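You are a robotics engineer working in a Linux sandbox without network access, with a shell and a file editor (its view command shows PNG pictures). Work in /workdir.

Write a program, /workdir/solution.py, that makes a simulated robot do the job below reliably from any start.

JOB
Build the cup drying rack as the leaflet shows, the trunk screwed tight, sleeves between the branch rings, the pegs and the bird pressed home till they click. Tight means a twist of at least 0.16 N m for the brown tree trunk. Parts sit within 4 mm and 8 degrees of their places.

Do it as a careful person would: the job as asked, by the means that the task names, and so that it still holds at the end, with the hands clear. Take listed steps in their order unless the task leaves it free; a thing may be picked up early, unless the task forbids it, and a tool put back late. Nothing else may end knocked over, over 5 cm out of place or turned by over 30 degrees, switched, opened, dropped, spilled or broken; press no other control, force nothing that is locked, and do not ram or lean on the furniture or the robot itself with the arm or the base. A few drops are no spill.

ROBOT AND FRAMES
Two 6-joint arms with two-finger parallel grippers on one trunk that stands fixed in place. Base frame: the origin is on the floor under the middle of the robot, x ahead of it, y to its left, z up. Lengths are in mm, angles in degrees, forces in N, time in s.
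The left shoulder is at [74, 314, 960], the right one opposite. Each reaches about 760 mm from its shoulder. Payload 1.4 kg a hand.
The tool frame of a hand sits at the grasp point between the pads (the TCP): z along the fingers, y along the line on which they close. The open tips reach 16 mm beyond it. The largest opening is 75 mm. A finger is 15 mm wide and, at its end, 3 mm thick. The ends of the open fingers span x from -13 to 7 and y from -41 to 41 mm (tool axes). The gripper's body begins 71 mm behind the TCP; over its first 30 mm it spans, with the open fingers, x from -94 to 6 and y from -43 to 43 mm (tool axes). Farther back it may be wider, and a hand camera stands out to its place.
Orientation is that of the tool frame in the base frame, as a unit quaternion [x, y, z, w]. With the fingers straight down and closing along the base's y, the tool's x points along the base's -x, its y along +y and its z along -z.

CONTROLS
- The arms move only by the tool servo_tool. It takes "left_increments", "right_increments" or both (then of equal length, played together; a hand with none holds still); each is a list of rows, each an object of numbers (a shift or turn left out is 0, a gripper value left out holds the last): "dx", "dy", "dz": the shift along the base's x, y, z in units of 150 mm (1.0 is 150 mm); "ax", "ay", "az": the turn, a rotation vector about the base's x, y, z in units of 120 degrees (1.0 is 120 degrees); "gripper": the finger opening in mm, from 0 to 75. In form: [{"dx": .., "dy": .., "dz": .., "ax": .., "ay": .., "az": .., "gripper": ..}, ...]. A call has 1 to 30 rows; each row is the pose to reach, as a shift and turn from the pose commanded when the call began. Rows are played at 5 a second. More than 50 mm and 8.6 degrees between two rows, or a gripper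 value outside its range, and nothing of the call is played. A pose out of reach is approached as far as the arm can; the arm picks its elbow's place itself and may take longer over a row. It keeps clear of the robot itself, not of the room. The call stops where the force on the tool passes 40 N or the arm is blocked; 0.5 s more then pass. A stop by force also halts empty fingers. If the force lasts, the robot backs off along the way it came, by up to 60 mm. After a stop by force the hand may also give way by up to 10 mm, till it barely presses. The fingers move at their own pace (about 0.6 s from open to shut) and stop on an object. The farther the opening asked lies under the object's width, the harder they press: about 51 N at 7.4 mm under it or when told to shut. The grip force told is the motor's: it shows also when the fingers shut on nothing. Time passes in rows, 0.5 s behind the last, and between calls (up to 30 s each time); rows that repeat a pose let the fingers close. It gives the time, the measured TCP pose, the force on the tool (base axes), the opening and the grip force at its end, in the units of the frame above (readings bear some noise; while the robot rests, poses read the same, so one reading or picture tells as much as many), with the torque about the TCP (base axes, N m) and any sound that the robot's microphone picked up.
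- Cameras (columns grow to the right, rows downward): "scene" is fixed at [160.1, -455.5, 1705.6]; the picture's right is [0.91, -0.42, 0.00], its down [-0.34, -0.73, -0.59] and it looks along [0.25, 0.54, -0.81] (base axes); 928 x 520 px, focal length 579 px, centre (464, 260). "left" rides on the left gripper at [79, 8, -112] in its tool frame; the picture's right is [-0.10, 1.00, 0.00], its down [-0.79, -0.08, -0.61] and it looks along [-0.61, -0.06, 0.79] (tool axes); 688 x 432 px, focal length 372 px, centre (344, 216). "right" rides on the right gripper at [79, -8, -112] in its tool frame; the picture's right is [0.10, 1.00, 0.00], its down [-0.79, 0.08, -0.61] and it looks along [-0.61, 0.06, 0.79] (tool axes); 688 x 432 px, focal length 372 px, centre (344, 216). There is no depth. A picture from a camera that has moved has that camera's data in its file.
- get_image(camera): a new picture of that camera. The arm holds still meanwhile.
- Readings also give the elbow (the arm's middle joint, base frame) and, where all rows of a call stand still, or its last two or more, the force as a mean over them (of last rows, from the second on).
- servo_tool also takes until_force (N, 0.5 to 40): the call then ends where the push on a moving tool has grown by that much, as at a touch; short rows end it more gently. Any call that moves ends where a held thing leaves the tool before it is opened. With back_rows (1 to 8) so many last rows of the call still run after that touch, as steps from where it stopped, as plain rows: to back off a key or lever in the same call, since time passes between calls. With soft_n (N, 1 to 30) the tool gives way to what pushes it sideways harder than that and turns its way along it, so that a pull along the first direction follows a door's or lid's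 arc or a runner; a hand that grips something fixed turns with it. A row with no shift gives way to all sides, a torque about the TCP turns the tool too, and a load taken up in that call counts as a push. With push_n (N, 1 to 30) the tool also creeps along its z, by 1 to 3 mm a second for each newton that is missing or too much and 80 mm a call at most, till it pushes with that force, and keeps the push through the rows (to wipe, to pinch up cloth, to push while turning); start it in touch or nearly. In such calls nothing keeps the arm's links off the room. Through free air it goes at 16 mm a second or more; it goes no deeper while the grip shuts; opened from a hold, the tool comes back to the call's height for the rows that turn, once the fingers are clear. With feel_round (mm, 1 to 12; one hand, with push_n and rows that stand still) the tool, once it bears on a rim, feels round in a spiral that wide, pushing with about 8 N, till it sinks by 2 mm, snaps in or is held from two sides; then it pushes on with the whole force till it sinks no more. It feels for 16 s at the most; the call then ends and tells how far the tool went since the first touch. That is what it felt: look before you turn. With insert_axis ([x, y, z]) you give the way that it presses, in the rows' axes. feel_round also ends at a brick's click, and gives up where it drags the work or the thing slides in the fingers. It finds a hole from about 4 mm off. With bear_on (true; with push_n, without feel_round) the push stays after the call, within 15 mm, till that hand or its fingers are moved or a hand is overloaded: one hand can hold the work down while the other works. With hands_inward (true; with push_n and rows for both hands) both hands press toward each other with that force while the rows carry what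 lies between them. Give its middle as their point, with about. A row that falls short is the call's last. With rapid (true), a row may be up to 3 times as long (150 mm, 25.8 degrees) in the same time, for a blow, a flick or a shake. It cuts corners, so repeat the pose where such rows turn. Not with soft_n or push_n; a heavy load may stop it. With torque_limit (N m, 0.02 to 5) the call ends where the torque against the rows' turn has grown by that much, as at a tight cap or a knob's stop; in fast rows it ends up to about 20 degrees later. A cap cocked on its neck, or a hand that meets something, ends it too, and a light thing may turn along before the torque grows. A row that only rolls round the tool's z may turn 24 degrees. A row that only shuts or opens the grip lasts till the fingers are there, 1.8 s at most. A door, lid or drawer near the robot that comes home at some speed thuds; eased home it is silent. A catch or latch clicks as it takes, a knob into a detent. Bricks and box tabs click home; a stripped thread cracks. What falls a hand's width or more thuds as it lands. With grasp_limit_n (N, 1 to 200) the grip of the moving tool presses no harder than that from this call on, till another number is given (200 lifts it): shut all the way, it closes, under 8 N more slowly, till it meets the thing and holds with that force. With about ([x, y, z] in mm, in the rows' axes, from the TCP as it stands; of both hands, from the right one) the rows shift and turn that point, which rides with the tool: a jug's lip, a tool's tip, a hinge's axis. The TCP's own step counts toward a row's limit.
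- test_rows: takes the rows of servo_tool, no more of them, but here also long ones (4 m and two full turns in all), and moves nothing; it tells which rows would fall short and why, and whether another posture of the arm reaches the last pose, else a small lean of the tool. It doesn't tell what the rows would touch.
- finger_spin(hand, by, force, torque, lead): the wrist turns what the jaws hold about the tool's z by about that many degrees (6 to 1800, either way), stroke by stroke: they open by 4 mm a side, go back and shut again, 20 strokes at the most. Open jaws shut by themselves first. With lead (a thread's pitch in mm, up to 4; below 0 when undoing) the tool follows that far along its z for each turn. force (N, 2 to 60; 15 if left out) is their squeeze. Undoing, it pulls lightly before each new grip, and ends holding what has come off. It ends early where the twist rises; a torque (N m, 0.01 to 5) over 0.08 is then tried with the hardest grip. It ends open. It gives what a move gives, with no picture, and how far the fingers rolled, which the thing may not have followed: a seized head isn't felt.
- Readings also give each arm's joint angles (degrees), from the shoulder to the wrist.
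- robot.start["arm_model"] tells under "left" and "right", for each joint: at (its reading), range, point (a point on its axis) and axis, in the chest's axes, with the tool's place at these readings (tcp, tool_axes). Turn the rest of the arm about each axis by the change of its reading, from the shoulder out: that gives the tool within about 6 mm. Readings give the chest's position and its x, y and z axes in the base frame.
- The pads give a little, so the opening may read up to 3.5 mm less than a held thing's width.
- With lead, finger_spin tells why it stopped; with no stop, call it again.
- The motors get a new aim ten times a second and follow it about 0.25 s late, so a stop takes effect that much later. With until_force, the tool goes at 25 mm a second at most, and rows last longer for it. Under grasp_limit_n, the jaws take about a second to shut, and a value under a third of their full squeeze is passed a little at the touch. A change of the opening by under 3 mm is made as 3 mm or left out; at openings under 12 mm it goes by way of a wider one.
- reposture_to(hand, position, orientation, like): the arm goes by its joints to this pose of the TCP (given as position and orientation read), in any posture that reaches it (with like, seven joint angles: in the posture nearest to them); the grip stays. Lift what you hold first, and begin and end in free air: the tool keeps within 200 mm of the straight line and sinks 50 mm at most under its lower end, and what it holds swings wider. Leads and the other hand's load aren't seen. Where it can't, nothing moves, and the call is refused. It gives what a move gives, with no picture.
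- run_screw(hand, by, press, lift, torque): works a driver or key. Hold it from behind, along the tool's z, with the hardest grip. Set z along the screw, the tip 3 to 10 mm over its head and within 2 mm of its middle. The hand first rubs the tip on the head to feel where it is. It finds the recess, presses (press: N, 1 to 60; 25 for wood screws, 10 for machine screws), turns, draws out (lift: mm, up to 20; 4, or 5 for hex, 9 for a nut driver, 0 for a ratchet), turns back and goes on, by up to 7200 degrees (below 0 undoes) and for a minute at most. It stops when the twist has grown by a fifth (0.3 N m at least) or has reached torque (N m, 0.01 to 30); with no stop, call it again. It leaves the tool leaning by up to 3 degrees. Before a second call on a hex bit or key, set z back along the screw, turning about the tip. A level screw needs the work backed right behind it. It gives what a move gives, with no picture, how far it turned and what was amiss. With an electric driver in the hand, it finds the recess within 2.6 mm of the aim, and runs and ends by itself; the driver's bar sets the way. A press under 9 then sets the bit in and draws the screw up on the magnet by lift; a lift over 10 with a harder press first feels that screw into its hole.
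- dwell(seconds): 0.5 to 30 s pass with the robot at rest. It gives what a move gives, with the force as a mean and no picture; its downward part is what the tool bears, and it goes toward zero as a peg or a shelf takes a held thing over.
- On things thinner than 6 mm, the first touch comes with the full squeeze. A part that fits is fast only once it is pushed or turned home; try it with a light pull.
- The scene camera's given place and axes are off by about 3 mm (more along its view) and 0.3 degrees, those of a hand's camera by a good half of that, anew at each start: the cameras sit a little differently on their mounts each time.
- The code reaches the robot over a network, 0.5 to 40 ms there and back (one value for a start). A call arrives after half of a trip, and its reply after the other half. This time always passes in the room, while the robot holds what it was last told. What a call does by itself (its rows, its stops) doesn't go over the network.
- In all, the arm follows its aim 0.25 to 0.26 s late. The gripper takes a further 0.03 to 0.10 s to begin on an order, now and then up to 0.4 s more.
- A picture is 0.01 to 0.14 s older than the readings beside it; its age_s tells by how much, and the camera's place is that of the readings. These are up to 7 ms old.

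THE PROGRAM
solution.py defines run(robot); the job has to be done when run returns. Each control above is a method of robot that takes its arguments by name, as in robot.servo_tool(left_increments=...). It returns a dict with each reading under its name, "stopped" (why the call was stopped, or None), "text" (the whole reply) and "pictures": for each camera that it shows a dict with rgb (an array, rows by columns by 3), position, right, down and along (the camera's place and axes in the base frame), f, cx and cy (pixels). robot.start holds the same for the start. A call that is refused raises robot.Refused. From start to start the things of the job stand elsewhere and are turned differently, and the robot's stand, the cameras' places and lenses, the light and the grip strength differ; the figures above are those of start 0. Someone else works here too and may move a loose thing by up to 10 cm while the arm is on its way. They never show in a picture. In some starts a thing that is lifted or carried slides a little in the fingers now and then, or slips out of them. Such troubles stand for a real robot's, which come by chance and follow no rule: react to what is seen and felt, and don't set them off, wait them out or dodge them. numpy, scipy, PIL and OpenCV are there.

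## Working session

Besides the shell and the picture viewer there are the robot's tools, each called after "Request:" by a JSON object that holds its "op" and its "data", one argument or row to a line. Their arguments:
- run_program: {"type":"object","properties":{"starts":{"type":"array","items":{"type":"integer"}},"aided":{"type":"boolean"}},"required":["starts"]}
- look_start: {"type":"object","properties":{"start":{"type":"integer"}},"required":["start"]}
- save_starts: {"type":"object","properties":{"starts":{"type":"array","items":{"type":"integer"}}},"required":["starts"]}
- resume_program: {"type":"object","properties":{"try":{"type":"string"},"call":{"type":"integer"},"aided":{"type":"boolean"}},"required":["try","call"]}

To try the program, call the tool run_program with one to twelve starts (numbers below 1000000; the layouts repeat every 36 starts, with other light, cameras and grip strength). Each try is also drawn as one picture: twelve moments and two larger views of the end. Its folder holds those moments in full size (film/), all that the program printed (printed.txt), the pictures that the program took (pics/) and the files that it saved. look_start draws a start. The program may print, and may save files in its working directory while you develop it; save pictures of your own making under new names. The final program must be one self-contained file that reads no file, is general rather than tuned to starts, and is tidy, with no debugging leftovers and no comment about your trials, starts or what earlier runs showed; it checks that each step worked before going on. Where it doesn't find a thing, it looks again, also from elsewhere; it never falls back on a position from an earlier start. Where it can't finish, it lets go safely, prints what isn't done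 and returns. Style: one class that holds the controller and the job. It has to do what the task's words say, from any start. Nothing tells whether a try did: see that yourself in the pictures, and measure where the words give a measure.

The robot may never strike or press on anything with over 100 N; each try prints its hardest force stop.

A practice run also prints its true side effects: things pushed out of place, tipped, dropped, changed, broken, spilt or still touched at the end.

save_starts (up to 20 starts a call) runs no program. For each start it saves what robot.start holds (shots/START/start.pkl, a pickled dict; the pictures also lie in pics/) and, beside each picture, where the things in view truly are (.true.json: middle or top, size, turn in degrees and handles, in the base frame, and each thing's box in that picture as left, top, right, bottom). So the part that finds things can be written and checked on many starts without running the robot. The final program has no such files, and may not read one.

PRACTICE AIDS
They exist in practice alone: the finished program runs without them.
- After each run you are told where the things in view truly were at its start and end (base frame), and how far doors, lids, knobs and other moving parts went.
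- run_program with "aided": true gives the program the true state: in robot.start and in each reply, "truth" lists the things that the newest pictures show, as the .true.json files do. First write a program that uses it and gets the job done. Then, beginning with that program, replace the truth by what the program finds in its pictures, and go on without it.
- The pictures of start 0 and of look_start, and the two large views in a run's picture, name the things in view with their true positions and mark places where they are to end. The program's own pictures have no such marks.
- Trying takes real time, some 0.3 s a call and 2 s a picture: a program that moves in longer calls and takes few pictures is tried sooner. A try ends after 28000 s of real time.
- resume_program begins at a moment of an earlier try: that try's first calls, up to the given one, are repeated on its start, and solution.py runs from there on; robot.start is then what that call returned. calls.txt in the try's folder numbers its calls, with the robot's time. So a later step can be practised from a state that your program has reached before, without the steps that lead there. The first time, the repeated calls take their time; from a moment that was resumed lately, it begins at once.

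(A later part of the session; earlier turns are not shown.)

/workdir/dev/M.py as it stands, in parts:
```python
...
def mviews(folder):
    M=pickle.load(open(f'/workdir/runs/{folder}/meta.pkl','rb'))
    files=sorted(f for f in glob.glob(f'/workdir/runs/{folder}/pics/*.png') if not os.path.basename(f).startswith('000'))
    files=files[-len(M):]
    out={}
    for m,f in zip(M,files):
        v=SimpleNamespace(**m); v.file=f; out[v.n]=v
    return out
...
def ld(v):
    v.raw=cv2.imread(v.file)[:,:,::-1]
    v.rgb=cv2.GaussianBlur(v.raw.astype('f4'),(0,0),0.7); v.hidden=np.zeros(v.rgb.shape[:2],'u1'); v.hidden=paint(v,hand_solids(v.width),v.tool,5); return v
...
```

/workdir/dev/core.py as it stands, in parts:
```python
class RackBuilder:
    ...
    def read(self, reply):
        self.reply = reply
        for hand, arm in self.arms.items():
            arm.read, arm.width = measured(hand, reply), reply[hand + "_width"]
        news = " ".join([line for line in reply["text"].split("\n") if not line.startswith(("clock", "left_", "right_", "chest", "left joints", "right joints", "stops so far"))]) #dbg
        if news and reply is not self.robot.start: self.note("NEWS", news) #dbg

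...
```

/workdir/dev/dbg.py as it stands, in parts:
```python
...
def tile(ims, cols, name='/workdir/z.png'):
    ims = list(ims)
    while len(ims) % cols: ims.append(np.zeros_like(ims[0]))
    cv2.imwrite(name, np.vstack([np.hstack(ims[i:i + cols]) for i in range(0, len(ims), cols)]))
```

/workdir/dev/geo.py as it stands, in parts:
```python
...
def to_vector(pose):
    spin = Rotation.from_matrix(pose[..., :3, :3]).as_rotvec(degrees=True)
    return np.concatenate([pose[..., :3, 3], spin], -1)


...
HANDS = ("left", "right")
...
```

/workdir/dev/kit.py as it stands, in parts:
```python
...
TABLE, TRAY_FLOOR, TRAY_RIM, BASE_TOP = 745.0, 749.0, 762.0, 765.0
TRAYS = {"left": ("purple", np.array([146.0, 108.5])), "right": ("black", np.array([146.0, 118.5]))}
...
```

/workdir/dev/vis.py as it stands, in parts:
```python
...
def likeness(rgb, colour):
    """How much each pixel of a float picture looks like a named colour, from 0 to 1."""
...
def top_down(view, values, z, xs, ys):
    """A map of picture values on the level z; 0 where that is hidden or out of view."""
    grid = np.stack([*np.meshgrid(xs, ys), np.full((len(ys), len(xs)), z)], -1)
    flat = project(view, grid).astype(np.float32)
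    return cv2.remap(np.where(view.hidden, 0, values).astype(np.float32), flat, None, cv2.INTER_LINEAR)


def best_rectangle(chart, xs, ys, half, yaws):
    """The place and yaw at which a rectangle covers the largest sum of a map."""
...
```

```bash
cd /workdir/dev; cat shapes.py vis.py
```

```text
# ---------------------------------------------------------------- shapes, as unions of convex solids

def circle(radius, z=0.0, x=0.0, y=0.0, count=36):
    angle = np.arange(count) * 2 * np.pi / count
    return np.column_stack([x + radius * np.cos(angle), y + radius * np.sin(angle), np.full(count, float(z))])


def lathe(*profile):
    """Convex solid of revolution from (height, radius) pairs."""
    return np.vstack([circle(radius, z) for z, radius in profile])


def ball(centre, radius, count=140):
    k = np.arange(count) + 0.5
    z = 1 - 2 * k / count
    ring = np.sqrt(1 - z * z)
    return np.asarray(centre) + 1.012 * np.asarray(radius) * np.column_stack(
        [ring * np.cos(2.39996 * k), ring * np.sin(2.39996 * k), z])


def wire(points, radius):
    return [np.vstack([ball(a, radius, 90), ball(b, radius, 90)]) for a, b in zip(points, points[1:])]


def box(xs, ys, zs):
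    return np.array([(x, y, z) for x in xs for y in ys for z in zs], float)


def rim(radius, z=0.0, x=0.0, y=0.0, count=20):
    """Edge of a hole: points, and directions that lead from the material into the hole."""
    return np.hstack([circle(radius, z, x, y, count), -circle(1.0, count=count)])


def ledge(first, last, outward, count):
    return np.hstack([np.linspace(first, last, count), np.tile(outward, (count, 1))])


def cloud(solids, cell=4.0):
    """Points all over the skins of solids."""
    points = [np.empty((0, 3))]
    for solid in solids:
        ends = solid[ConvexHull(solid).simplices]
        points.append(np.linspace(ends[:, 0], ends[:, 1], 24).reshape(-1, 3))
    points = np.vstack(points)
    return points[np.unique(np.round(points / cell), axis=0, return_index=True)[1]]


def model(colour, solids=(), marks=()):
    return SimpleNamespace(colour=colour, solids=list(solids), marks=np.vstack([np.empty((0, 6)), *marks]),
                           points=cloud(solids))


def peg_model(colour, length, pin=11.0, pin_r=3.6, collar_r=7.3, collar=2.5, r=5.95, planted=False):
    solids = [lathe((pin, collar_r), (pin + collar, collar_r)), np.vstack([circle(r, pin), ball((0, 0, length - r), r)])]
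    return model(colour, solids + ([] if planted else [lathe((0, pin_r - 0.8), (1.2, pin_r), (pin, pin_r))]))


def trunk_model(foot_r=14.0, grip=14.0, cone_r=10.6, shoulder=80.0, r=5.8, top=172.0):
    return model("brown", [lathe((0, foot_r), (grip, foot_r), (shoulder, cone_r)),
                           lathe((shoulder, r), (top - 1.5, r), (top, r - 1.5))])


def ring_model(colour, reach, elbow=0.75, hub_r=14.0, hub=12.2, root_z=5.5, elbow_z=9.5, tip_z=22.5, r=3.05, tip_r=4.0, hole=6.3):
    solids = [lathe((0, hub_r), (hub, hub_r))]
    for angle in (45, 135, 225, 315):
        path = apply(turn(2, angle), [(hub_r - 1, 0, root_z), (elbow * reach, 0, elbow_z), (reach, 0, tip_z)])
        solids += wire(path, r) + [ball(path[-1], tip_r)]
    return model(colour, solids, [rim(hole, hub)])


def tube_model(colour, r, height, hole, edge=0.7):
    return model(colour, [lathe((0, r - edge), (edge, r), (height - edge, r), (height, r - edge))], [rim(hole, height, count=30)])


def hoop_model(planted=False, r=3.15, bend=18.0, top=62.0, half=6.0, length=11.0, low=54.3, high=70.7, edge=2.7):
    angle = np.radians(np.arange(0, 91, 22.5))
    side = [(0, 35, 11.5 + r)] + [(0, 35 - bend + bend * np.cos(a), top - bend + bend * np.sin(a)) for a in angle]
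    path = np.array(side + [(0, -y, z) for _, y, z in side[::-1]])
    low, high = np.array([-half, -length, low]), np.array([half, length, high])
    block = np.vstack([box(*zip(low + cut, high - cut)) for cut in edge * (1 - np.eye(3))])
    pins = [lathe((0, 1.7), (1.5, 2.7), (14, 2.7)) + (0, y, 0) for y in (-35, 35)]
    return model("white", wire(path, r) + [block] + ([] if planted else pins))


def bird_model():
    tail = apply(shift(7, 0, 20.5) @ turn(1, -18), box((0, 12.6), (-2.9, 2.9), (-2, 2)))
    return model("red", [np.vstack([lathe((0, 11), (14, 11)), ball((0, 0, 15.5), 11.4, 300)]),
                         ball((-5.2, 0, 28.2), 7.1), tail])


def posed(shape, pose):
    """The same shape, described in another frame."""
    marks = np.hstack([apply(pose, shape.marks[:, :3]), shape.marks[:, 3:] @ pose[:3, :3].T])
    return SimpleNamespace(colour=shape.colour, solids=[apply(pose, solid) for solid in shape.solids], marks=marks,
                           points=apply(pose, shape.points))


# The base: origin in the middle of its top, x towards the pegs.
BASE_HALF = np.array([133.0, 88.0])
STUD, WELL, CLEARING = (14.0, 36.0), (14.0, -48.0), (-45.0, 0.0)
YELLOW_HOLES, TEAL_HOLES = ([(x, y) for y in (-60.0, -20.0, 20.0, 60.0)] for x in (70.0, 112.0))
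HOOP_PLACES = [(x, 0.0) for x in (-31.0, -58.0, -85.0, -112.0)]
BASE_EDGE = model("lawn", marks=([ledge((-124, 85 * s, 0), (124, 85 * s, 0), (0, s, 0), 50) for s in (-1, 1)]
                                 + [ledge((130 * s, -79, 0), (130 * s, 79, 0), (s, 0, 0), 34) for s in (-1, 1)]))
BASE = model("lawn", marks=([rim(9.8, 0, x, y) for x, y in YELLOW_HOLES + TEAL_HOLES]
                            + [rim(3.1, 0, x, y, 12) for x, _ in HOOP_PLACES for y in (-35, 35)]
                            + [rim(20.5, 0, *WELL, 40), BASE_EDGE.marks]))

# A finger's cross sections: z, x from, x to, inner and outer y beyond half the opening.
FINGER = np.array([(16, -6, 6, 0, 3), (0, -17, 7, 0, 6), (-30, -45, 7.5, 1, 14), (-55, -92, 8, 2, 27),
                   (-68, -94, 8, 2, 27)], float)


def hand_solids(width):
    """Fingers and gripper body in the tool frame."""
    solids = [box((-94, 9), (-45, 45), (-95, -62))]
    for side in (-1, 1):
        cuts = [box(xs, side * (width / 2 + ys), (z,)) for z, xs, ys in zip(FINGER[:, 0], FINGER[:, 1:3], FINGER[:, 3:])]
        solids += [np.vstack(pair) for pair in zip(cuts, cuts[1:])]
    return solids


CAMERA_AT = {"left": np.array([87.0, 9.0, -123.0]), "right": np.array([87.0, -9.0, -123.0])}


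def hand_distance(hand, width, points):
    """Distance of points, given in the tool frame, from the fingers, the gripper, the wrist and the camera."""
    x, y, z = np.moveaxis(points, -1, 0)

    def beyond(value, low, high):
        return np.maximum(np.maximum(low - value, value - high), 0)

    back, front, inner, outer = (np.interp(-z, -FINGER[:, 0], FINGER[:, k]) for k in range(1, 5))
    finger = ((0.7 * np.maximum(back - x, 0) + np.maximum(x - front, 0)) ** 2
              + beyond(np.abs(y) - width / 2, inner, outer) ** 2 + beyond(z, -68, 16) ** 2)
    body = beyond(x, -94, 8) ** 2 + beyond(y, -43, 43) ** 2 + beyond(z, -101, -66) ** 2
    wrist = beyond(np.hypot(x + 44, y), 0, 36) ** 2 + beyond(z, -275, -101) ** 2
    rod = np.sqrt(beyond(x, -20, 87) ** 2 + y ** 2 + (z + 124) ** 2) - 12
    camera = norm(points - CAMERA_AT[hand], axis=-1) - 21
    return np.minimum(np.sqrt(np.minimum(np.minimum(finger, body), wrist)), np.minimum(rod, camera))


# ---------------------------------------------------------------- pictures

# hue, half width of the hue band (degrees), least saturation
COLOURS = {"lawn": (90, 22, 0.22), "yellow": (48, 11, 0.50), "teal": (178, 24, 0.40), "green": (118, 20, 0.40),
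           "orange": (29, 13, 0.55), "brown": (32, 14, 0.52), "pink": (338, 20, 0.22), "red": (2, 14, 0.55),
           "blue": (211, 16, 0.45), "purple": (274, 24, 0.25)}


SWELL = 0.4


def ramp(value, low, high):
    return np.clip((value - low) / (high - low), 0, 1)


def likeness(rgb, colour):
    """How much each pixel of a float picture looks like a named colour, from 0 to 1."""
    hue, saturation, value = np.moveaxis(cv2.cvtColor(rgb, cv2.COLOR_RGB2HSV), -1, 0)
    if colour == "white":
        return ramp(saturation, 0.50, 0.35) * ramp(value, 35, 60)
    if colour == "black":
        return ramp(value / np.percentile(value, 92), 0.36, 0.26)
    middle, width, least = COLOURS[colour]
    return (ramp(np.abs(wrap(hue - middle)), width + 4, width - 4)
            * ramp(saturation, least - 0.08, least + 0.08) * ramp(value, 22, 42))


def make_view(picture, pose):
    rgb = cv2.GaussianBlur(np.asarray(picture["rgb"], np.float32), (0, 0), 0.7)
    return SimpleNamespace(rgb=rgb, pose=pose, f=picture["f"], centre=np.array([picture["cx"], picture["cy"]]) - 0.5,
                           hidden=np.zeros(rgb.shape[:2], np.uint8))


def pixels(view, seen):
    """Pixels of points that are given in the camera's frame."""
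    return view.centre + view.f * seen[..., :2] / np.maximum(seen[..., 2:], 5.0)


def project(view, points):
    return pixels(view, apply(inv(view.pose), points))


def on_level(view, pixel, z):
    """Where the rays through pixels meet the level at height z."""
    pixel = np.asarray(pixel, float)
    ray = np.concatenate([(pixel - view.centre) / view.f, np.ones(pixel.shape[:-1] + (1,))], -1) @ view.pose[:3, :3].T
    return view.pose[:3, 3] + ray * (z - view.pose[2, 3]) / np.minimum(ray[..., 2:], -1e-3)


def paint(view, solids, pose, grow=0):
    """Mask of the pixels that solids cover."""
    mask = np.zeros(view.rgb.shape[:2], np.uint8)
    to_camera = inv(view.pose) @ pose
    for solid in solids:
        seen = apply(to_camera, solid)
        if seen[:, 2].max() > 10:
            cv2.fillConvexPoly(mask, cv2.convexHull(np.round(8 * pixels(view, seen)).astype(np.int32)), 1, shift=3)
    return cv2.dilate(mask, np.ones((2 * grow + 1, 2 * grow + 1), np.uint8)) if grow else mask


def pick_out(mask, pixel, outside):
    col, row = np.round(pixel).astype(int).T
    inside = (col >= 2) & (row >= 2) & (col < mask.shape[1] - 2) & (row < mask.shape[0] - 2)
    return np.where(inside, mask[np.where(inside, row, 0), np.where(inside, col, 0)], outside)


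def outline(view, shape, pose, hidden, most=None):
    """The visible edges of a shape: points in its own frame, and their outward directions in the picture."""
    to_camera = inv(view.pose) @ pose
    points, normals = [np.empty((0, 3))], [np.empty((0, 2))]
    for solid in shape.solids:
        seen = apply(to_camera, solid)
        if seen[:, 2].min() < 15:
            continue
        flat = pixels(view, seen)
        hull = cv2.convexHull(flat.astype(np.float32), returnPoints=False).ravel()
        following = np.roll(hull, -1)
        side = flat[following] - flat[hull]
        length = norm(side, axis=1) + 1e-9
        ends = np.cumsum(length)
        along = np.arange(1.0, ends[-1], max(2.5, ends[-1] / 200))
        k = np.searchsorted(ends, along)
        part = (1 - (ends[k] - along) / length[k])[:, None]
        points.append(solid[hull[k]] * (1 - part) + solid[following[k]] * part)
        normals.append(np.column_stack([side[k, 1], -side[k, 0]]) / length[k, None])
    points, normals = np.vstack(points), np.vstack(normals)
    if shape.solids:
        free = pick_out(paint(view, shape.solids, pose), pixels(view, apply(to_camera, points)) + 2.2 * normals, 1) == 0
        points, normals = points[free], normals[free]
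    if len(shape.marks):
        spots, ways = shape.marks[:, :3], shape.marks[:, 3:]
        flat = pixels(view, apply(to_camera, spots))
        side = pixels(view, apply(to_camera, spots + 0.1 * np.cross(Z, ways))) - flat
        across = np.column_stack([side[:, 1], -side[:, 0]]) / (norm(side, axis=1, keepdims=True) + 1e-9)
        across *= np.sign(((pixels(view, apply(to_camera, spots + 0.1 * ways)) - flat) * across).sum(1))[:, None]
        points, normals = np.vstack([points, spots]), np.vstack([normals, across])
    if hidden is None:
        return points[::1 + len(points) // most], normals[::1 + len(points) // most]
    seen = apply(to_camera, points)
    free = (pick_out(hidden, pixels(view, seen), 1) == 0) & (seen[:, 2] > 15)
    return points[free], normals[free]


def find_edges(view, flat, normals, reach, colour, keep=4):
    """The likeliest edges of a colour along each normal: their offsets in pixels and their weights."""
    steps = np.arange(-reach - 6, reach + 3.01, 0.5)
    grid = (flat[:, None] + steps[None, :, None] * normals[:, None]).astype(np.float32)
    side = np.column_stack([normals[:, 1], -normals[:, 0]]).astype(np.float32)[:, None]
    rgb = sum(cv2.remap(view.rgb, grid + k * side, None, cv2.INTER_LINEAR, borderMode=cv2.BORDER_REPLICATE)
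              for k in (-1, 0, 1)) / 3

    def at(values, distance):
        """Values that many pixels outside each candidate edge."""
        return np.roll(values, -int(2 * distance), axis=1)[:, 12:-6]

    before, here, after = (norm(at(rgb, k + 1) - at(rgb, k - 1), axis=-1) for k in (-0.5, 0, 0.5))
    like, contrast = likeness(rgb, colour), here / (at(rgb, 0).mean(-1) + 25)
    # Towards its outline a glossy part takes on the tint of what is near it.
    inner, outer = np.max([at(like, -1.5), at(like, -2.5), 0.8 * at(like, -4), 0.6 * at(like, -6)], axis=0), at(like, 2.5)
    if colour == "white":
        pale = rgb.min(-1) / (rgb.max(-1) + 5)
        inner, outer = np.maximum(inner, ramp(at(pale, -2) - at(pale, 2), 0.05, 0.15)), 0.0
    weight = ((here >= before) & (here > after)) * contrast ** 2 / (contrast ** 2 + 0.09 ** 2) * inner * (1 - 0.5 * outer)
    offset = steps[12:-6] + 0.25 * (before - after) / np.minimum(before - 2 * here + after, -1e-6)
    best = np.argsort(-weight, axis=1)[:, :keep]
    return np.take_along_axis(offset, best, 1), np.take_along_axis(weight, best, 1)


def spread(shifts, turns, frame=np.eye(4)):
    """Doubt about a pose, as a factor of its covariance: standard shifts along and turns about the axes of a frame."""
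    factor = np.zeros((6, 6))
    factor[:3, :3], factor[3:, 3:] = frame[:3, :3] * shifts, frame[:3, :3] * turns
    factor[:3, 3:] = np.cross(frame[:3, 3], np.radians(factor[3:, 3:]).T).T
    return factor


def summed(*doubts):
    both = np.hstack(doubts)
    return np.linalg.cholesky(both @ both.T + 1e-9 * np.eye(6))


def fit(view, shape, pose, doubt, hidden=None, draws=1500):
    """Moves a shape, within the doubt about its pose, till its outline lies on the picture's edges.

    Gives the pose, the share of the outline that found an edge, the number of such points and the doubt left.
    """
    hidden = view.hidden if hidden is None else hidden
    result = SimpleNamespace(pose=pose, share=0.0, count=0, doubt=doubt, swell=0.0)
    doubt = np.column_stack([doubt, np.zeros(6)])  # the last unknown is how far blur swells the outline
    state, size = np.zeros(doubt.shape[1]), doubt.shape[1]
    for stage, widths in enumerate(((2.0, 1.5), (1.5, 1.0, 0.8), (0.8, 0.6, 0.6))):
        now = pose @ to_pose(doubt @ state)
        points, normals = outline(view, shape, now, hidden)
        if len(points) < 12:
            return result
        nearby = inv(view.pose) @ pose @ to_pose((state + 0.01 * np.vstack([np.zeros(size), np.eye(size)])) @ doubt.T)
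        flats = pixels(view, apply(nearby, points))
        slope = ((flats[1:] - flats[0]) * normals).sum(-1).T / 0.01
        range_px = np.median(norm(slope, axis=1))
        reach = int(np.clip(3 * range_px, 4, 30)) if stage == 0 else 4
        slope[:, -1] = SWELL
        offset, weight = find_edges(view, flats[0] + SWELL * state[-1] * normals, normals, reach, shape.colour, 6 if stage == 0 else 3)
        step = np.zeros(size)
        if stage == 0 and range_px > 0.7:
            some = slice(None, None, 1 + len(points) // 160)
            scale, dice = 1.2, np.random.default_rng(0)
            for width in (max(1.5, range_px / 3), max(1.2, range_px / 7)):
                trials = step + scale * dice.standard_normal((draws, size))
                trials[0] = step
                miss = (trials @ slope[some].T)[..., None] - offset[some]
                score = (weight[some] * np.exp(-0.5 * (miss / width) ** 2)).max(-1).mean(-1)
                step, scale = trials[np.argmax(score - 0.004 * (trials ** 2).sum(1))], 0.35
        for width in widths:
            miss = offset - (slope @ step)[:, None]
            trust = weight * np.exp(-0.25 * (miss / width) ** 2)
            best = np.arange(len(miss)), trust.argmax(1)
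            weights = trust[best] * min(1.0, 150 / len(points))
            normal = slope.T @ (slope * weights[:, None]) + np.eye(size)
            step = np.linalg.solve(normal, slope.T @ (weights * offset[best]) - state)
        state = state + step
    found = (weight * (np.abs(offset - (slope @ step)[:, None]) < 1.2)).max(1) > 0.3
    return SimpleNamespace(pose=pose @ to_pose(doubt @ state), share=found.mean(), count=int(found.sum()),
                           doubt=doubt[:, :-1] @ np.linalg.cholesky(inv(normal)[:-1, :-1]), swell=SWELL * state[-1])


def proposals(view, shape, rests, wanted, count):
    """Poses at which a shape may rest: its outline is slid over the parts of the picture that have its colour.

    rests are the ways of resting, as poses over the origin; wanted tells which places count.
    """
    like = likeness(view.rgb, shape.colour) * (view.hidden == 0)
    soft = cv2.GaussianBlur(view.rgb, (0, 0), 0.8)
    level = soft.mean(-1, keepdims=True) + 25
    slopes = [cv2.Sobel(soft, cv2.CV_32F, 1 - k, k) / (4 * level) for k in (0, 1)]
    edges = np.stack([norm(np.cos(a) * slopes[0] + np.sin(a) * slopes[1], axis=-1) for a in np.arange(8) * np.pi / 8])
    edges = np.where(view.hidden, 0.3, edges ** 2 / (edges ** 2 + 0.12 ** 2)).astype(np.float32)
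    like = np.where(view.hidden, 1.0, like).astype(np.float32)
    size = np.array(like.shape[::-1])
    slides = np.stack(np.meshgrid(*[np.arange(-24, 25, 2)] * 2), -1).reshape(-1, 2)
    cells = cv2.resize(like * (view.hidden == 0), tuple(size // 40), interpolation=cv2.INTER_AREA)
    middle, found = shape.points.mean(0), []
    for cell in np.argwhere(cells > 0.02):
        seed = (cell[::-1] + 0.5) * size / (size // 40)
        for rest in rests:
            centre = apply(rest, middle)
            places = on_level(view, seed + slides, centre[2]) - centre
            if not wanted(places[len(slides) // 2] + centre):
                continue
            pose = shift(*places[len(slides) // 2]) @ rest
            points, normals = outline(view, shape, pose, None, 70)
            if len(points) < 20:
                continue
            flat = project(view, apply(pose, points))
            way = np.round(np.arctan2(normals[:, 1], normals[:, 0]) * 8 / np.pi).astype(int) % 8
            on, within, without = (np.round(flat + k * normals + slides[:, None]).astype(int) for k in (0, -2.5, 3))
            inside = ((on > 3) & (on < size - 4)).all(-1)
            on, within, without = (np.clip(spots, 0, size - 1) for spots in (on, within, without))
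            score = edges[way, on[..., 1], on[..., 0]] * like[within[..., 1], within[..., 0]]
            if shape.colour != "white":
                score *= 1 - 0.5 * like[without[..., 1], without[..., 0]]
            score = np.where(inside, score, 0.15).mean(1)
            found.append((score.max(), shift(*places[score.argmax()]) @ rest))
    chosen = []
    for score, pose in sorted(found, key=lambda entry: -entry[0]):
        if score > 0.25 and len(chosen) < count and all(
                norm(to_vector(inv(pose) @ other) * (1, 1, 1, 0.3, 0.3, 0.3)) > 8 for other in chosen):
            chosen.append(pose)
    return chosen


def top_down(view, values, z, xs, ys):
    """A map of picture values on the level z; 0 where that is hidden or out of view."""
    grid = np.stack([*np.meshgrid(xs, ys), np.full((len(ys), len(xs)), z)], -1)
    flat = project(view, grid).astype(np.float32)
    return cv2.remap(np.where(view.hidden, 0, values).astype(np.float32), flat, None, cv2.INTER_LINEAR)


def best_rectangle(chart, xs, ys, half, yaws):
    """The place and yaw at which a rectangle covers the largest sum of a map."""
    cell, best = xs[1] - xs[0], (-np.inf, None)
    span = np.arange(-int(norm(half) / cell) - 1, int(norm(half) / cell) + 2) * cell
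    grid = np.stack([*np.meshgrid(span, span), np.zeros((len(span),) * 2)], -1)
    for yaw in yaws:
        inside = ramp(half - np.abs(apply(turn(2, -yaw), grid)[..., :2]), -cell / 2, cell / 2).prod(-1)
        _, score, _, (col, row) = cv2.minMaxLoc(cv2.filter2D(chart, -1, inside, borderType=cv2.BORDER_CONSTANT))
        if score > best[0]:
            best = score, shift(xs[col], ys[row]) @ turn(2, yaw)
    return best[0] * cell ** 2 / (4 * half.prod()), best[1]
```

```bash
cd /workdir; ls runs | tail -20; cat runs/037_start4/log.txt | cut -c1-250 | head -40; cat dev/e21.py; cat dev/S.py dev/M.py dev/dbg.py dev/st.py dev/ex.sh dev/fx.sh
```

```text
029_start16
030_start16
031_start16
032_start16
033_start16
034_start16
035_start16
036_start11
036_start14
036_start16
036_start19
036_start2
036_start4
036_start5
036_start7
037_start14
037_start19
037_start4
037_start6
037_start8
   3 search base 1.00 415 [358.4    5.85 762.97  -0.58   2.55   3.25]
  14 search base 1.00 373 [350.29  -3.37 767.02   1.08   3.86  -3.41]
  20 offsets [-0.6 -0.  -0.4 -1.3 -1.6  5.2 -1.3 -2.1 -0.5  1.6  0.4 -0.2 -2.1  3.8  0.6 -2.2  1.9  0.2] rms [0.4 0.8 0.8 0.7 1.  0.6]
  22 offsets [-0.6  0.  -0.4 -1.3 -1.6  5.2 -1.3 -2.2 -0.5  1.6  0.4 -0.1 -2.2  3.8  0.5 -2.4  2.1 -0. ] rms [0.4 0.8 0.8 0.7 1.  0.6]
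  24 tray 0.56 [ 375. -310.  -10.]
  26 tray 0.72 [ 375. -310.  -10.]
  28 tray 0.76 [ 375. -310.  -10.]
  31 tray 0.19 [372. 272.  -9.]
  33 tray 0.21 [261. 290.  -8.]
  33 route 1 gap -82 -82
  34 NEWS left hand out of reach, approached as far as the arm can: row 8 (row 8: the arm would meet the robot's body; short by 19.0 mm and 5.0 degrees)
  34 STOP lead [ -9.5 -14.8   8.    2.2  -1.2  -2. ] [1.9, 2.1, 3.2]
  34 TROUBLE the left arm stopped short (out of reach)
  34 CHECKPOINT trouble t=74
  37 route 1 gap -79 -72
  39 search base 1.00 372 [366.81   2.65 765.08   0.07  -0.    -2.49]
  41 tray 0.16 [372. 275.  -8.]
  43 tray 0.18 [261. 290.  -8.]
  43 route 1 gap -83 -83
  44 NEWS left hand out of reach, approached as far as the arm can: row 7 (row 7: the arm would meet the robot's body; short by 12.0 mm and 2.0 degrees)
  44 STOP lead [-10.  -15.9   9.1   2.7   0.5  -2.4] [1.5, 1.2, 2.3]
  44 TROUBLE the left arm stopped short (out of reach)
  44 CHECKPOINT trouble t=96
  46 route 1 gap -80 -68
  48 search base 1.00 373 [366.97   2.64 765.34   0.07  -0.04  -2.5 ]
  50 tray 0.18 [372. 275.  -8.]
  52 tray 0.20 [261. 290.  -8.]
  52 route 1 gap -83 -83
  53 NEWS left hand out of reach, approached as far as the arm can: row 7 (row 7: the arm would meet the robot's body; short by 12.0 mm and 2.0 degrees)
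  53 STOP lead [ -9.3 -15.5   9.3   2.5   0.1  -1.4] [2.5, 1.7, 2.3]
  53 TROUBLE the left arm stopped short (out of reach)
  53 CHECKPOINT trouble t=113
  55 route 1 gap -82 -71
  57 search base 1.00 375 [366.81   2.45 765.03   0.06  -0.07  -2.57]
  59 tray 0.18 [372. 275.  -8.]
  61 tray 0.20 [261. 290.  -8.]
  61 route 1 gap -82 -82
  62 NEWS left hand out of reach, approached as far as the arm can: row 8 (row 8: the arm would meet the robot's body; short by 7.0 mm and 1.0 degrees)
  62 STOP lead [ -7.4 -14.7   8.7   2.4  -1.4  -1.9] [1.2, 1.0, 2.4]
  62 TROUBLE the left arm stopped short (out of reach)

def exp(B):
    B.prepare()
    step = LEAFLET[13]; sort, place, entry, seat = step; h = sort.hand
    B.fetch(step); goal = B.approach(step); foot = B.held.grasp[:3, 3]
    def at(): return (inv(B.base) @ B.tool(h) @ B.held.grasp)[:3, 3] - (*place, 0)
    for aside in ((0, 0), (0, 1.5), (-2, -1.5), (2, 0), (-3, 2.5)):
        for name, seq in (('old', ((3, 3, 0), (4, 0, 0), (6, 0, 0))), ('d4s', ((2.5, 4, 2.5), (5, 2, 2.5), (6, 0, 0))), ('d3s', ((2, 3, 2), (4, 2, 2), (6, 0, 0))), ('feel', None)):
            B.land(goal, aside); out = [at()]; b0 = B.base
            if seq:
                for f, d, s in seq:
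                    B.press(h, f, foot, d, s); out.append(at())
            else:
                B.ease(h)
                B.read(B.robot.servo_tool(**{h + '_increments': [{}] * 5}, push_n=8, feel_round=4, insert_axis=[0, 0, -1])); out.append(at())
                B.arms[h].aim = B.arms[h].read.copy(); B.arms[h].synced[:] = False
            B.note('RES', name, aside, *[o.round(1) for o in out])
            B.ease(h); B.rise(h, 18, pace=5); B.base_doubt = None; B.watch(entry, 4); B.note('  base moved', to_vector(inv(b0) @ B.base).round(1))
exec(''.join(open(f'/workdir/dev/{n}.py').read() for n in ('geo','shapes','vis','kit','core','dbg','harness')))
RackBuilder.note=lambda self,*a: print(*a)
RackBuilder.show=lambda *a: None
def state(folder,n):
    B = RackBuilder.__new__(RackBuilder); B.__dict__.update(U_(open(f'/workdir/runs/{folder}/state_{n}.pkl', 'rb')).load()); return B
import pickle,glob,time,sys,json
exec(''.join(open(f'/workdir/dev/{n}.py').read() for n in ('geo','shapes','vis','kit','dbg')))
ALLK = {s[0].name: s[0] for s in LEAFLET}
def mviews(folder):
    M=pickle.load(open(f'/workdir/runs/{folder}/meta.pkl','rb'))
    files=sorted(f for f in glob.glob(f'/workdir/runs/{folder}/pics/*.png') if not os.path.basename(f).startswith('000'))
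    files=files[-len(M):]
    out={}
    for m,f in zip(M,files):
        v=SimpleNamespace(**m); v.file=f; out[v.n]=v
    return out
import os
def ld(v):
    v.raw=cv2.imread(v.file)[:,:,::-1]
    v.rgb=cv2.GaussianBlur(v.raw.astype('f4'),(0,0),0.7); v.hidden=np.zeros(v.rgb.shape[:2],'u1'); v.hidden=paint(v,hand_solids(v.width),v.tool,5); return v
def bgr(v,s=1): return cv2.resize(np.clip(v.rgb,0,255).astype('u1')[:,:,::-1],None,fx=s,fy=s,interpolation=cv2.INTER_AREA)


np.set_printoptions(precision=2, suppress=True, linewidth=200)
def overlay(view, items, scale=2, crop=None, hidden=None):
    im = cv2.resize(np.clip(view.rgb, 0, 255).astype('u1')[:, :, ::-1], None, fx=scale, fy=scale, interpolation=cv2.INTER_CUBIC).copy()
    allp = []
    for shape, pose in items:
        P, N = outline(view, shape, pose, view.hidden if hidden is None else hidden)
        if not len(P): continue
        f = project(view, apply(pose, P)); allp.append(f)
        o, w = find_edges(view, f, N, 3, shape.colour, 3)
        ok = (w * (abs(o) < 1.2)).max(1) > .3
        for u, k in zip((f + .5) * scale, ok):
            cv2.circle(im, (int(u[0]), int(u[1])), 1 if scale > 2 else 0, (255, 0, 255) if k else (0, 0, 255), -1)
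    if crop and allp:
        c = (np.vstack(allp).min(0) + np.vstack(allp).max(0)) / 2 * scale
        im = cv2.getRectSubPix(im, crop, (float(int(c[0])), float(int(c[1]))))
    return im
def tile(ims, cols, name='/workdir/z.png'):
    ims = list(ims)
    while len(ims) % cols: ims.append(np.zeros_like(ims[0]))
    cv2.imwrite(name, np.vstack([np.hstack(ims[i:i + cols]) for i in range(0, len(ims), cols)]))
import sys,glob,re,numpy as np,collections
np.set_printoptions(precision=1,suppress=True,linewidth=200)
D=collections.defaultdict(list); C=collections.defaultdict(list)
for pat in sys.argv[1:]:
  for f in glob.glob(f'/workdir/runs/{pat}_start*/log.txt'):
    for l in open(f):
        m=re.search(r' IN (.*) attempt (\d+) bias \[(.*)\]',l)
        if m: D[m[1]].append([int(m[2]),*map(float,m[3].split())])
        m=re.search(r' CHECK (\D*) ([\d.]+)/(\d+) \[(.*?)\] lean (\S+) yaw (\S+)',l)
        if m: C[m[1]].append([float(m[2]),*map(float,m[4].split()),float(m[5]),float(m[6])])
for k,v in D.items():
    v=np.array(v); print('%-12s n=%3d first %3d att %.2f max %d bias'%(k,len(v),(v[:,0]==0).sum(),v[:,0].mean(),v[:,0].max()),np.median(v[:,1:],0),'sd',v[:,1:].std(0),end=' ')
    if k in C: c=np.array(C[k]); print('| check share %.2f min %.2f z %.1f..%.1f lean<%.1f'%(c[:,0].mean(),c[:,0].min(),c[:,3].min(),c[:,3].max(),c[:,4].max()),end='')
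    print()
#!/bin/bash
# ex.sh file folder call : experiment on a restored state
cd /workdir; cat dev/geo.py dev/shapes.py dev/vis.py dev/kit.py dev/core.py dev/dbg.py dev/harness.py $1 > solution.py
echo "
def run(robot):
    B = restore(robot, '$2', $3); guarded(B, lambda: exp(B))" >> solution.py
python3 -c "exec(open('/workdir/solution.py').read())"
#!/bin/bash
# fx.sh file : experiment from a fresh start
cd /workdir; cat dev/geo.py dev/shapes.py dev/vis.py dev/kit.py dev/core.py dev/dbg.py dev/harness.py $1 > solution.py
echo "
def run(robot):
    B = RackBuilder(Counted(robot)); guarded(B, lambda: exp(B))" >> solution.py
python3 -c "exec(open('/workdir/solution.py').read())"
```

```bash
cd /workdir; ls runs/037_start4 | head -30; cat > /tmp/a.py <<'E'
exec(open('/workdir/dev/M.py').read())
import glob
fs=sorted(glob.glob('/workdir/runs/037_start4/o*.jpg'))
print(fs)
ims=[cv2.imread(f) for f in fs if int(f[-8:-4]) in (24,26,31,33)]
tile(ims,2)
E
python3 /tmp/a.py
```

```text
calls.txt
film
film.png
log.txt
meta.pkl
o0003.jpg
o0014.jpg
o0024.jpg
o0026.jpg
o0028.jpg
o0031.jpg
o0033.jpg
o0039.jpg
o0041.jpg
o0043.jpg
o0048.jpg
o0050.jpg
o0052.jpg
o0057.jpg
o0059.jpg
o0061.jpg
o0067.jpg
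o0069.jpg
o0071.jpg
pics
printed.txt
solution.py
state_34.pkl
state_44.pkl
state_53.pkl
['/workdir/runs/037_start4/o0003.jpg', '/workdir/runs/037_start4/o0014.jpg', '/workdir/runs/037_start4/o0024.jpg', '/workdir/runs/037_start4/o0026.jpg', '/workdir/runs/037_start4/o0028.jpg', '/workdir/runs/037_start4/o0031.jpg', '/workdir/runs/037_start4/o0033.jpg', '/workdir/runs/037_start4/o0039.jpg', '/workdir/runs/037_start4/o0041.jpg', '/workdir/runs/037_start4/o0043.jpg', '/workdir/runs/037_start4/o0048.jpg', '/workdir/runs/037_start4/o0050.jpg', '/workdir/runs/037_start4/o0052.jpg', '/workdir/runs/037_start4/o0057.jpg', '/workdir/runs/037_start4/o0059.jpg', '/workdir/runs/037_start4/o0061.jpg', '/workdir/runs/037_start4/o0067.jpg', '/workdir/runs/037_start4/o0069.jpg', '/workdir/runs/037_start4/o0071.jpg']
```

View /workdir/z.png

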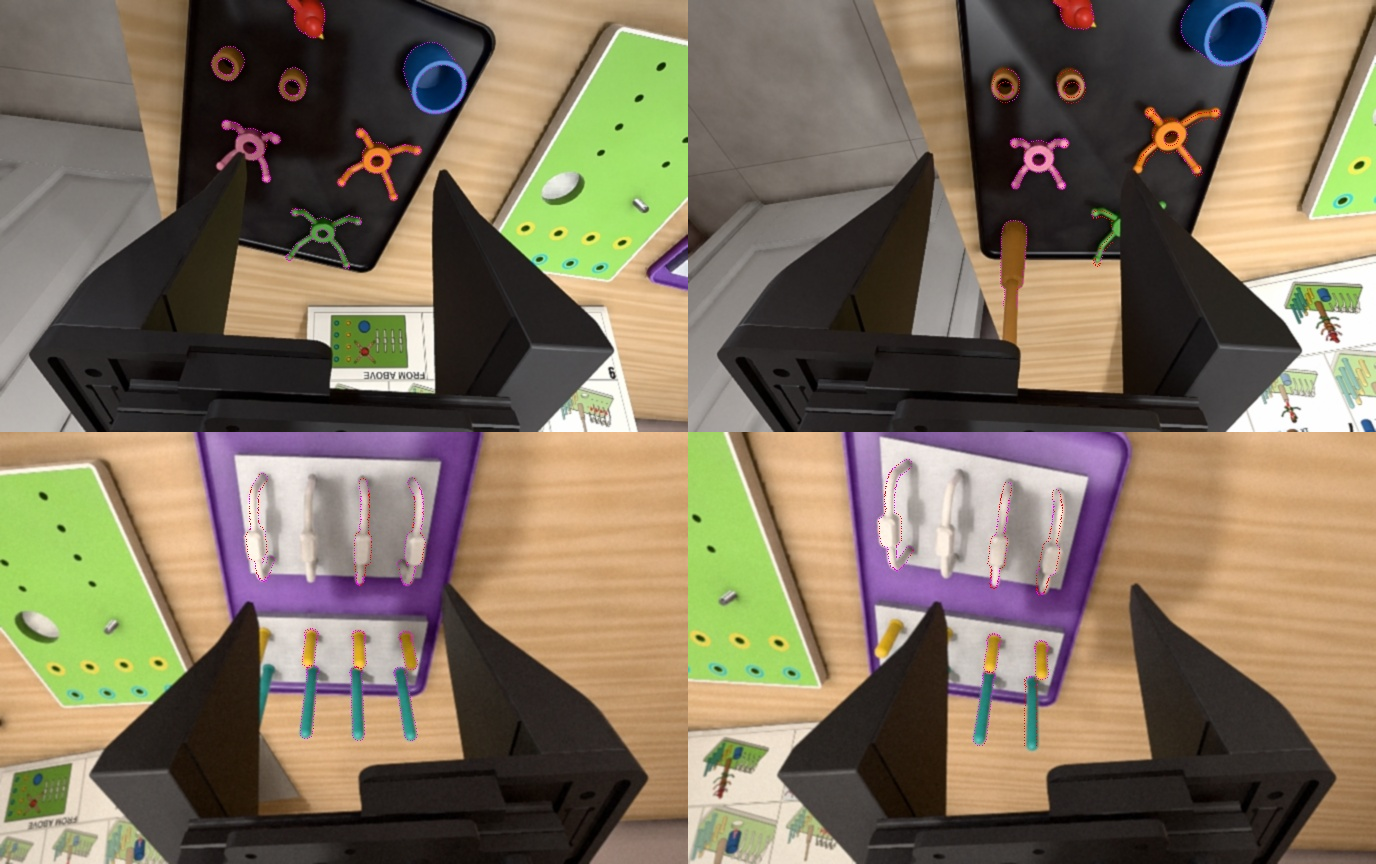

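```bash
cd /workdir; cat > /tmp/a.py <<'E'
exec(open('/workdir/dev/M.py').read())
import re
for F in sorted(glob.glob('/workdir/runs/03[67]_start*')):
    F=os.path.basename(F); V=mviews(F)
    ns=[int(l.split()[0]) for l in open(f'/workdir/runs/{F}/log.txt') if ' tray ' in l][:12]
    for hand in HANDS:
        side, (colour, half) = 1 if hand == "left" else -1, TRAYS[hand]
        xs, ys = np.arange(150, 780, 3.0), side * 300 + np.arange(-340, 340, 3.0)
        vs=[ld(V[n]) for n in ns if V[n].hand==hand][:3]
        out=[]
        for pen in (0.15,0.04):
            chart=0; o=[]
            for v in vs:
                chart = chart + top_down(v, likeness(v.rgb, colour) - pen, TRAY_RIM - 1, xs, ys)
                c,p=best_rectangle(np.clip(chart, -2*pen, 1), xs, ys, half, np.arange(-16, 16.1, 2))
                o.append(to_vector(p)[[0,1,5]].round().astype(int).tolist())
            out.append(o)
        print(F[:3],F[9:],hand[0],*out)
E
python3 /tmp/a.py
```

```text
036 11 l [[501, 320, 2], [393, 317, 2], [393, 317, 2]] [[501, 320, 2], [501, 323, 2], [501, 320, 2]]
036 11 r [[534, -250, 0], [534, -253, 0], [534, -250, 0]] [[534, -250, 0], [534, -253, 0], [534, -250, 0]]
036 14 l [[459, 407, 0], [345, 407, 0], [345, 407, 0]] [[459, 410, 2], [459, 410, 2], [462, 407, 0]]
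036 14 r [[462, -175, 0], [462, -175, 0], [462, -172, 0]] [[462, -175, 0], [462, -175, 0], [462, -172, 0]]
036 16 l [[411, 191, -4], [300, 200, -4], [411, 191, -4]] [[411, 191, -4], [411, 194, -4], [411, 191, -4]]
036 16 r [[396, -388, -2], [396, -388, -4], [399, -388, -2]] [[399, -388, -2], [399, -391, -4], [402, -388, -2]]
036 19 l [[531, 368, -8], [420, 383, -6], [420, 383, -8]] [[531, 368, -8], [534, 368, -8], [534, 368, -8]]
036 19 r [[531, -220, -2], [528, -223, -2], [528, -220, -2]] [[531, -220, -2], [531, -223, -2], [531, -220, -2]]
036 2 l [[483, 197, -2], [372, 200, 0], [483, 197, -2]] [[483, 197, -2], [483, 200, 0], [483, 197, -2]]
036 2 r [[450, -373, -2], [450, -373, -2], [450, -373, -2]] [[450, -373, -2], [450, -373, -2], [450, -373, -2]]
036 4 l [[372, 275, -8], [261, 290, -8], [261, 290, -10]] [[378, 272, -8], [372, 275, -8], [372, 272, -8]]
036 4 r [[375, -310, -10], [375, -310, -10], [375, -310, -10]] [[375, -310, -10], [375, -310, -10], [375, -310, -10]]
036 5 l [[234, 338, 2], [234, 341, 0], [234, 341, 0]] [[348, 341, 0], [348, 344, 0], [348, 341, 0]]
036 5 r [[369, -214, -2], [369, -217, -2], [369, -214, -2]] [[369, -214, -2], [369, -217, -2], [369, -214, -2]]
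036 7 l [[429, 353, 0], [318, 356, 0], [321, 353, 0]] [[429, 353, 0], [429, 356, 0], [432, 353, 0]]
036 7 r [[414, -220, -8], [414, -220, -8], [414, -220, -8]] [[414, -220, -8], [414, -220, -8], [414, -220, -8]]
037 14 l [[459, 410, 2], [345, 407, 2], [453, 407, 0]] [[459, 410, 2], [459, 410, 2], [453, 407, 0]]
037 14 r [[465, -175, 0], [465, -175, 0], [465, -175, 0]] [[465, -175, 0], [465, -175, 0], [465, -175, 0]]
037 19 l [[531, 368, -8], [420, 383, -6], [528, 368, -8]] [[531, 368, -8], [531, 368, -8], [528, 368, -8]]
037 19 r [[528, -220, -2], [528, -223, -2], [528, -220, -2]] [[528, -220, -2], [528, -223, -2], [528, -220, -2]]
037 4 l [[372, 275, -8], [261, 290, -8], [261, 290, -8]] [[372, 275, -8], [372, 275, -8], [372, 275, -8]]
037 4 r [[375, -310, -10], [375, -310, -10], [375, -310, -10]] [[375, -310, -10], [375, -310, -10], [375, -310, -10]]
037 6 l [[300, 341, 0], [411, 344, 2], [411, 341, 0]] [[414, 341, 0], [411, 344, 2], [411, 341, 0]]
037 6 r [[408, -235, -2], [405, -235, -2], [405, -235, -2]] [[408, -235, -2], [408, -235, -2], [405, -235, -2]]
037 8 l [[459, 308, -2], [348, 314, -2], [456, 311, 0]] [[459, 308, -2], [459, 311, -2], [459, 311, -2]]
037 8 r [[465, -262, 0], [462, -262, 2], [462, -259, 2]] [[465, -262, 0], [465, -262, 0], [465, -259, 2]]
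```

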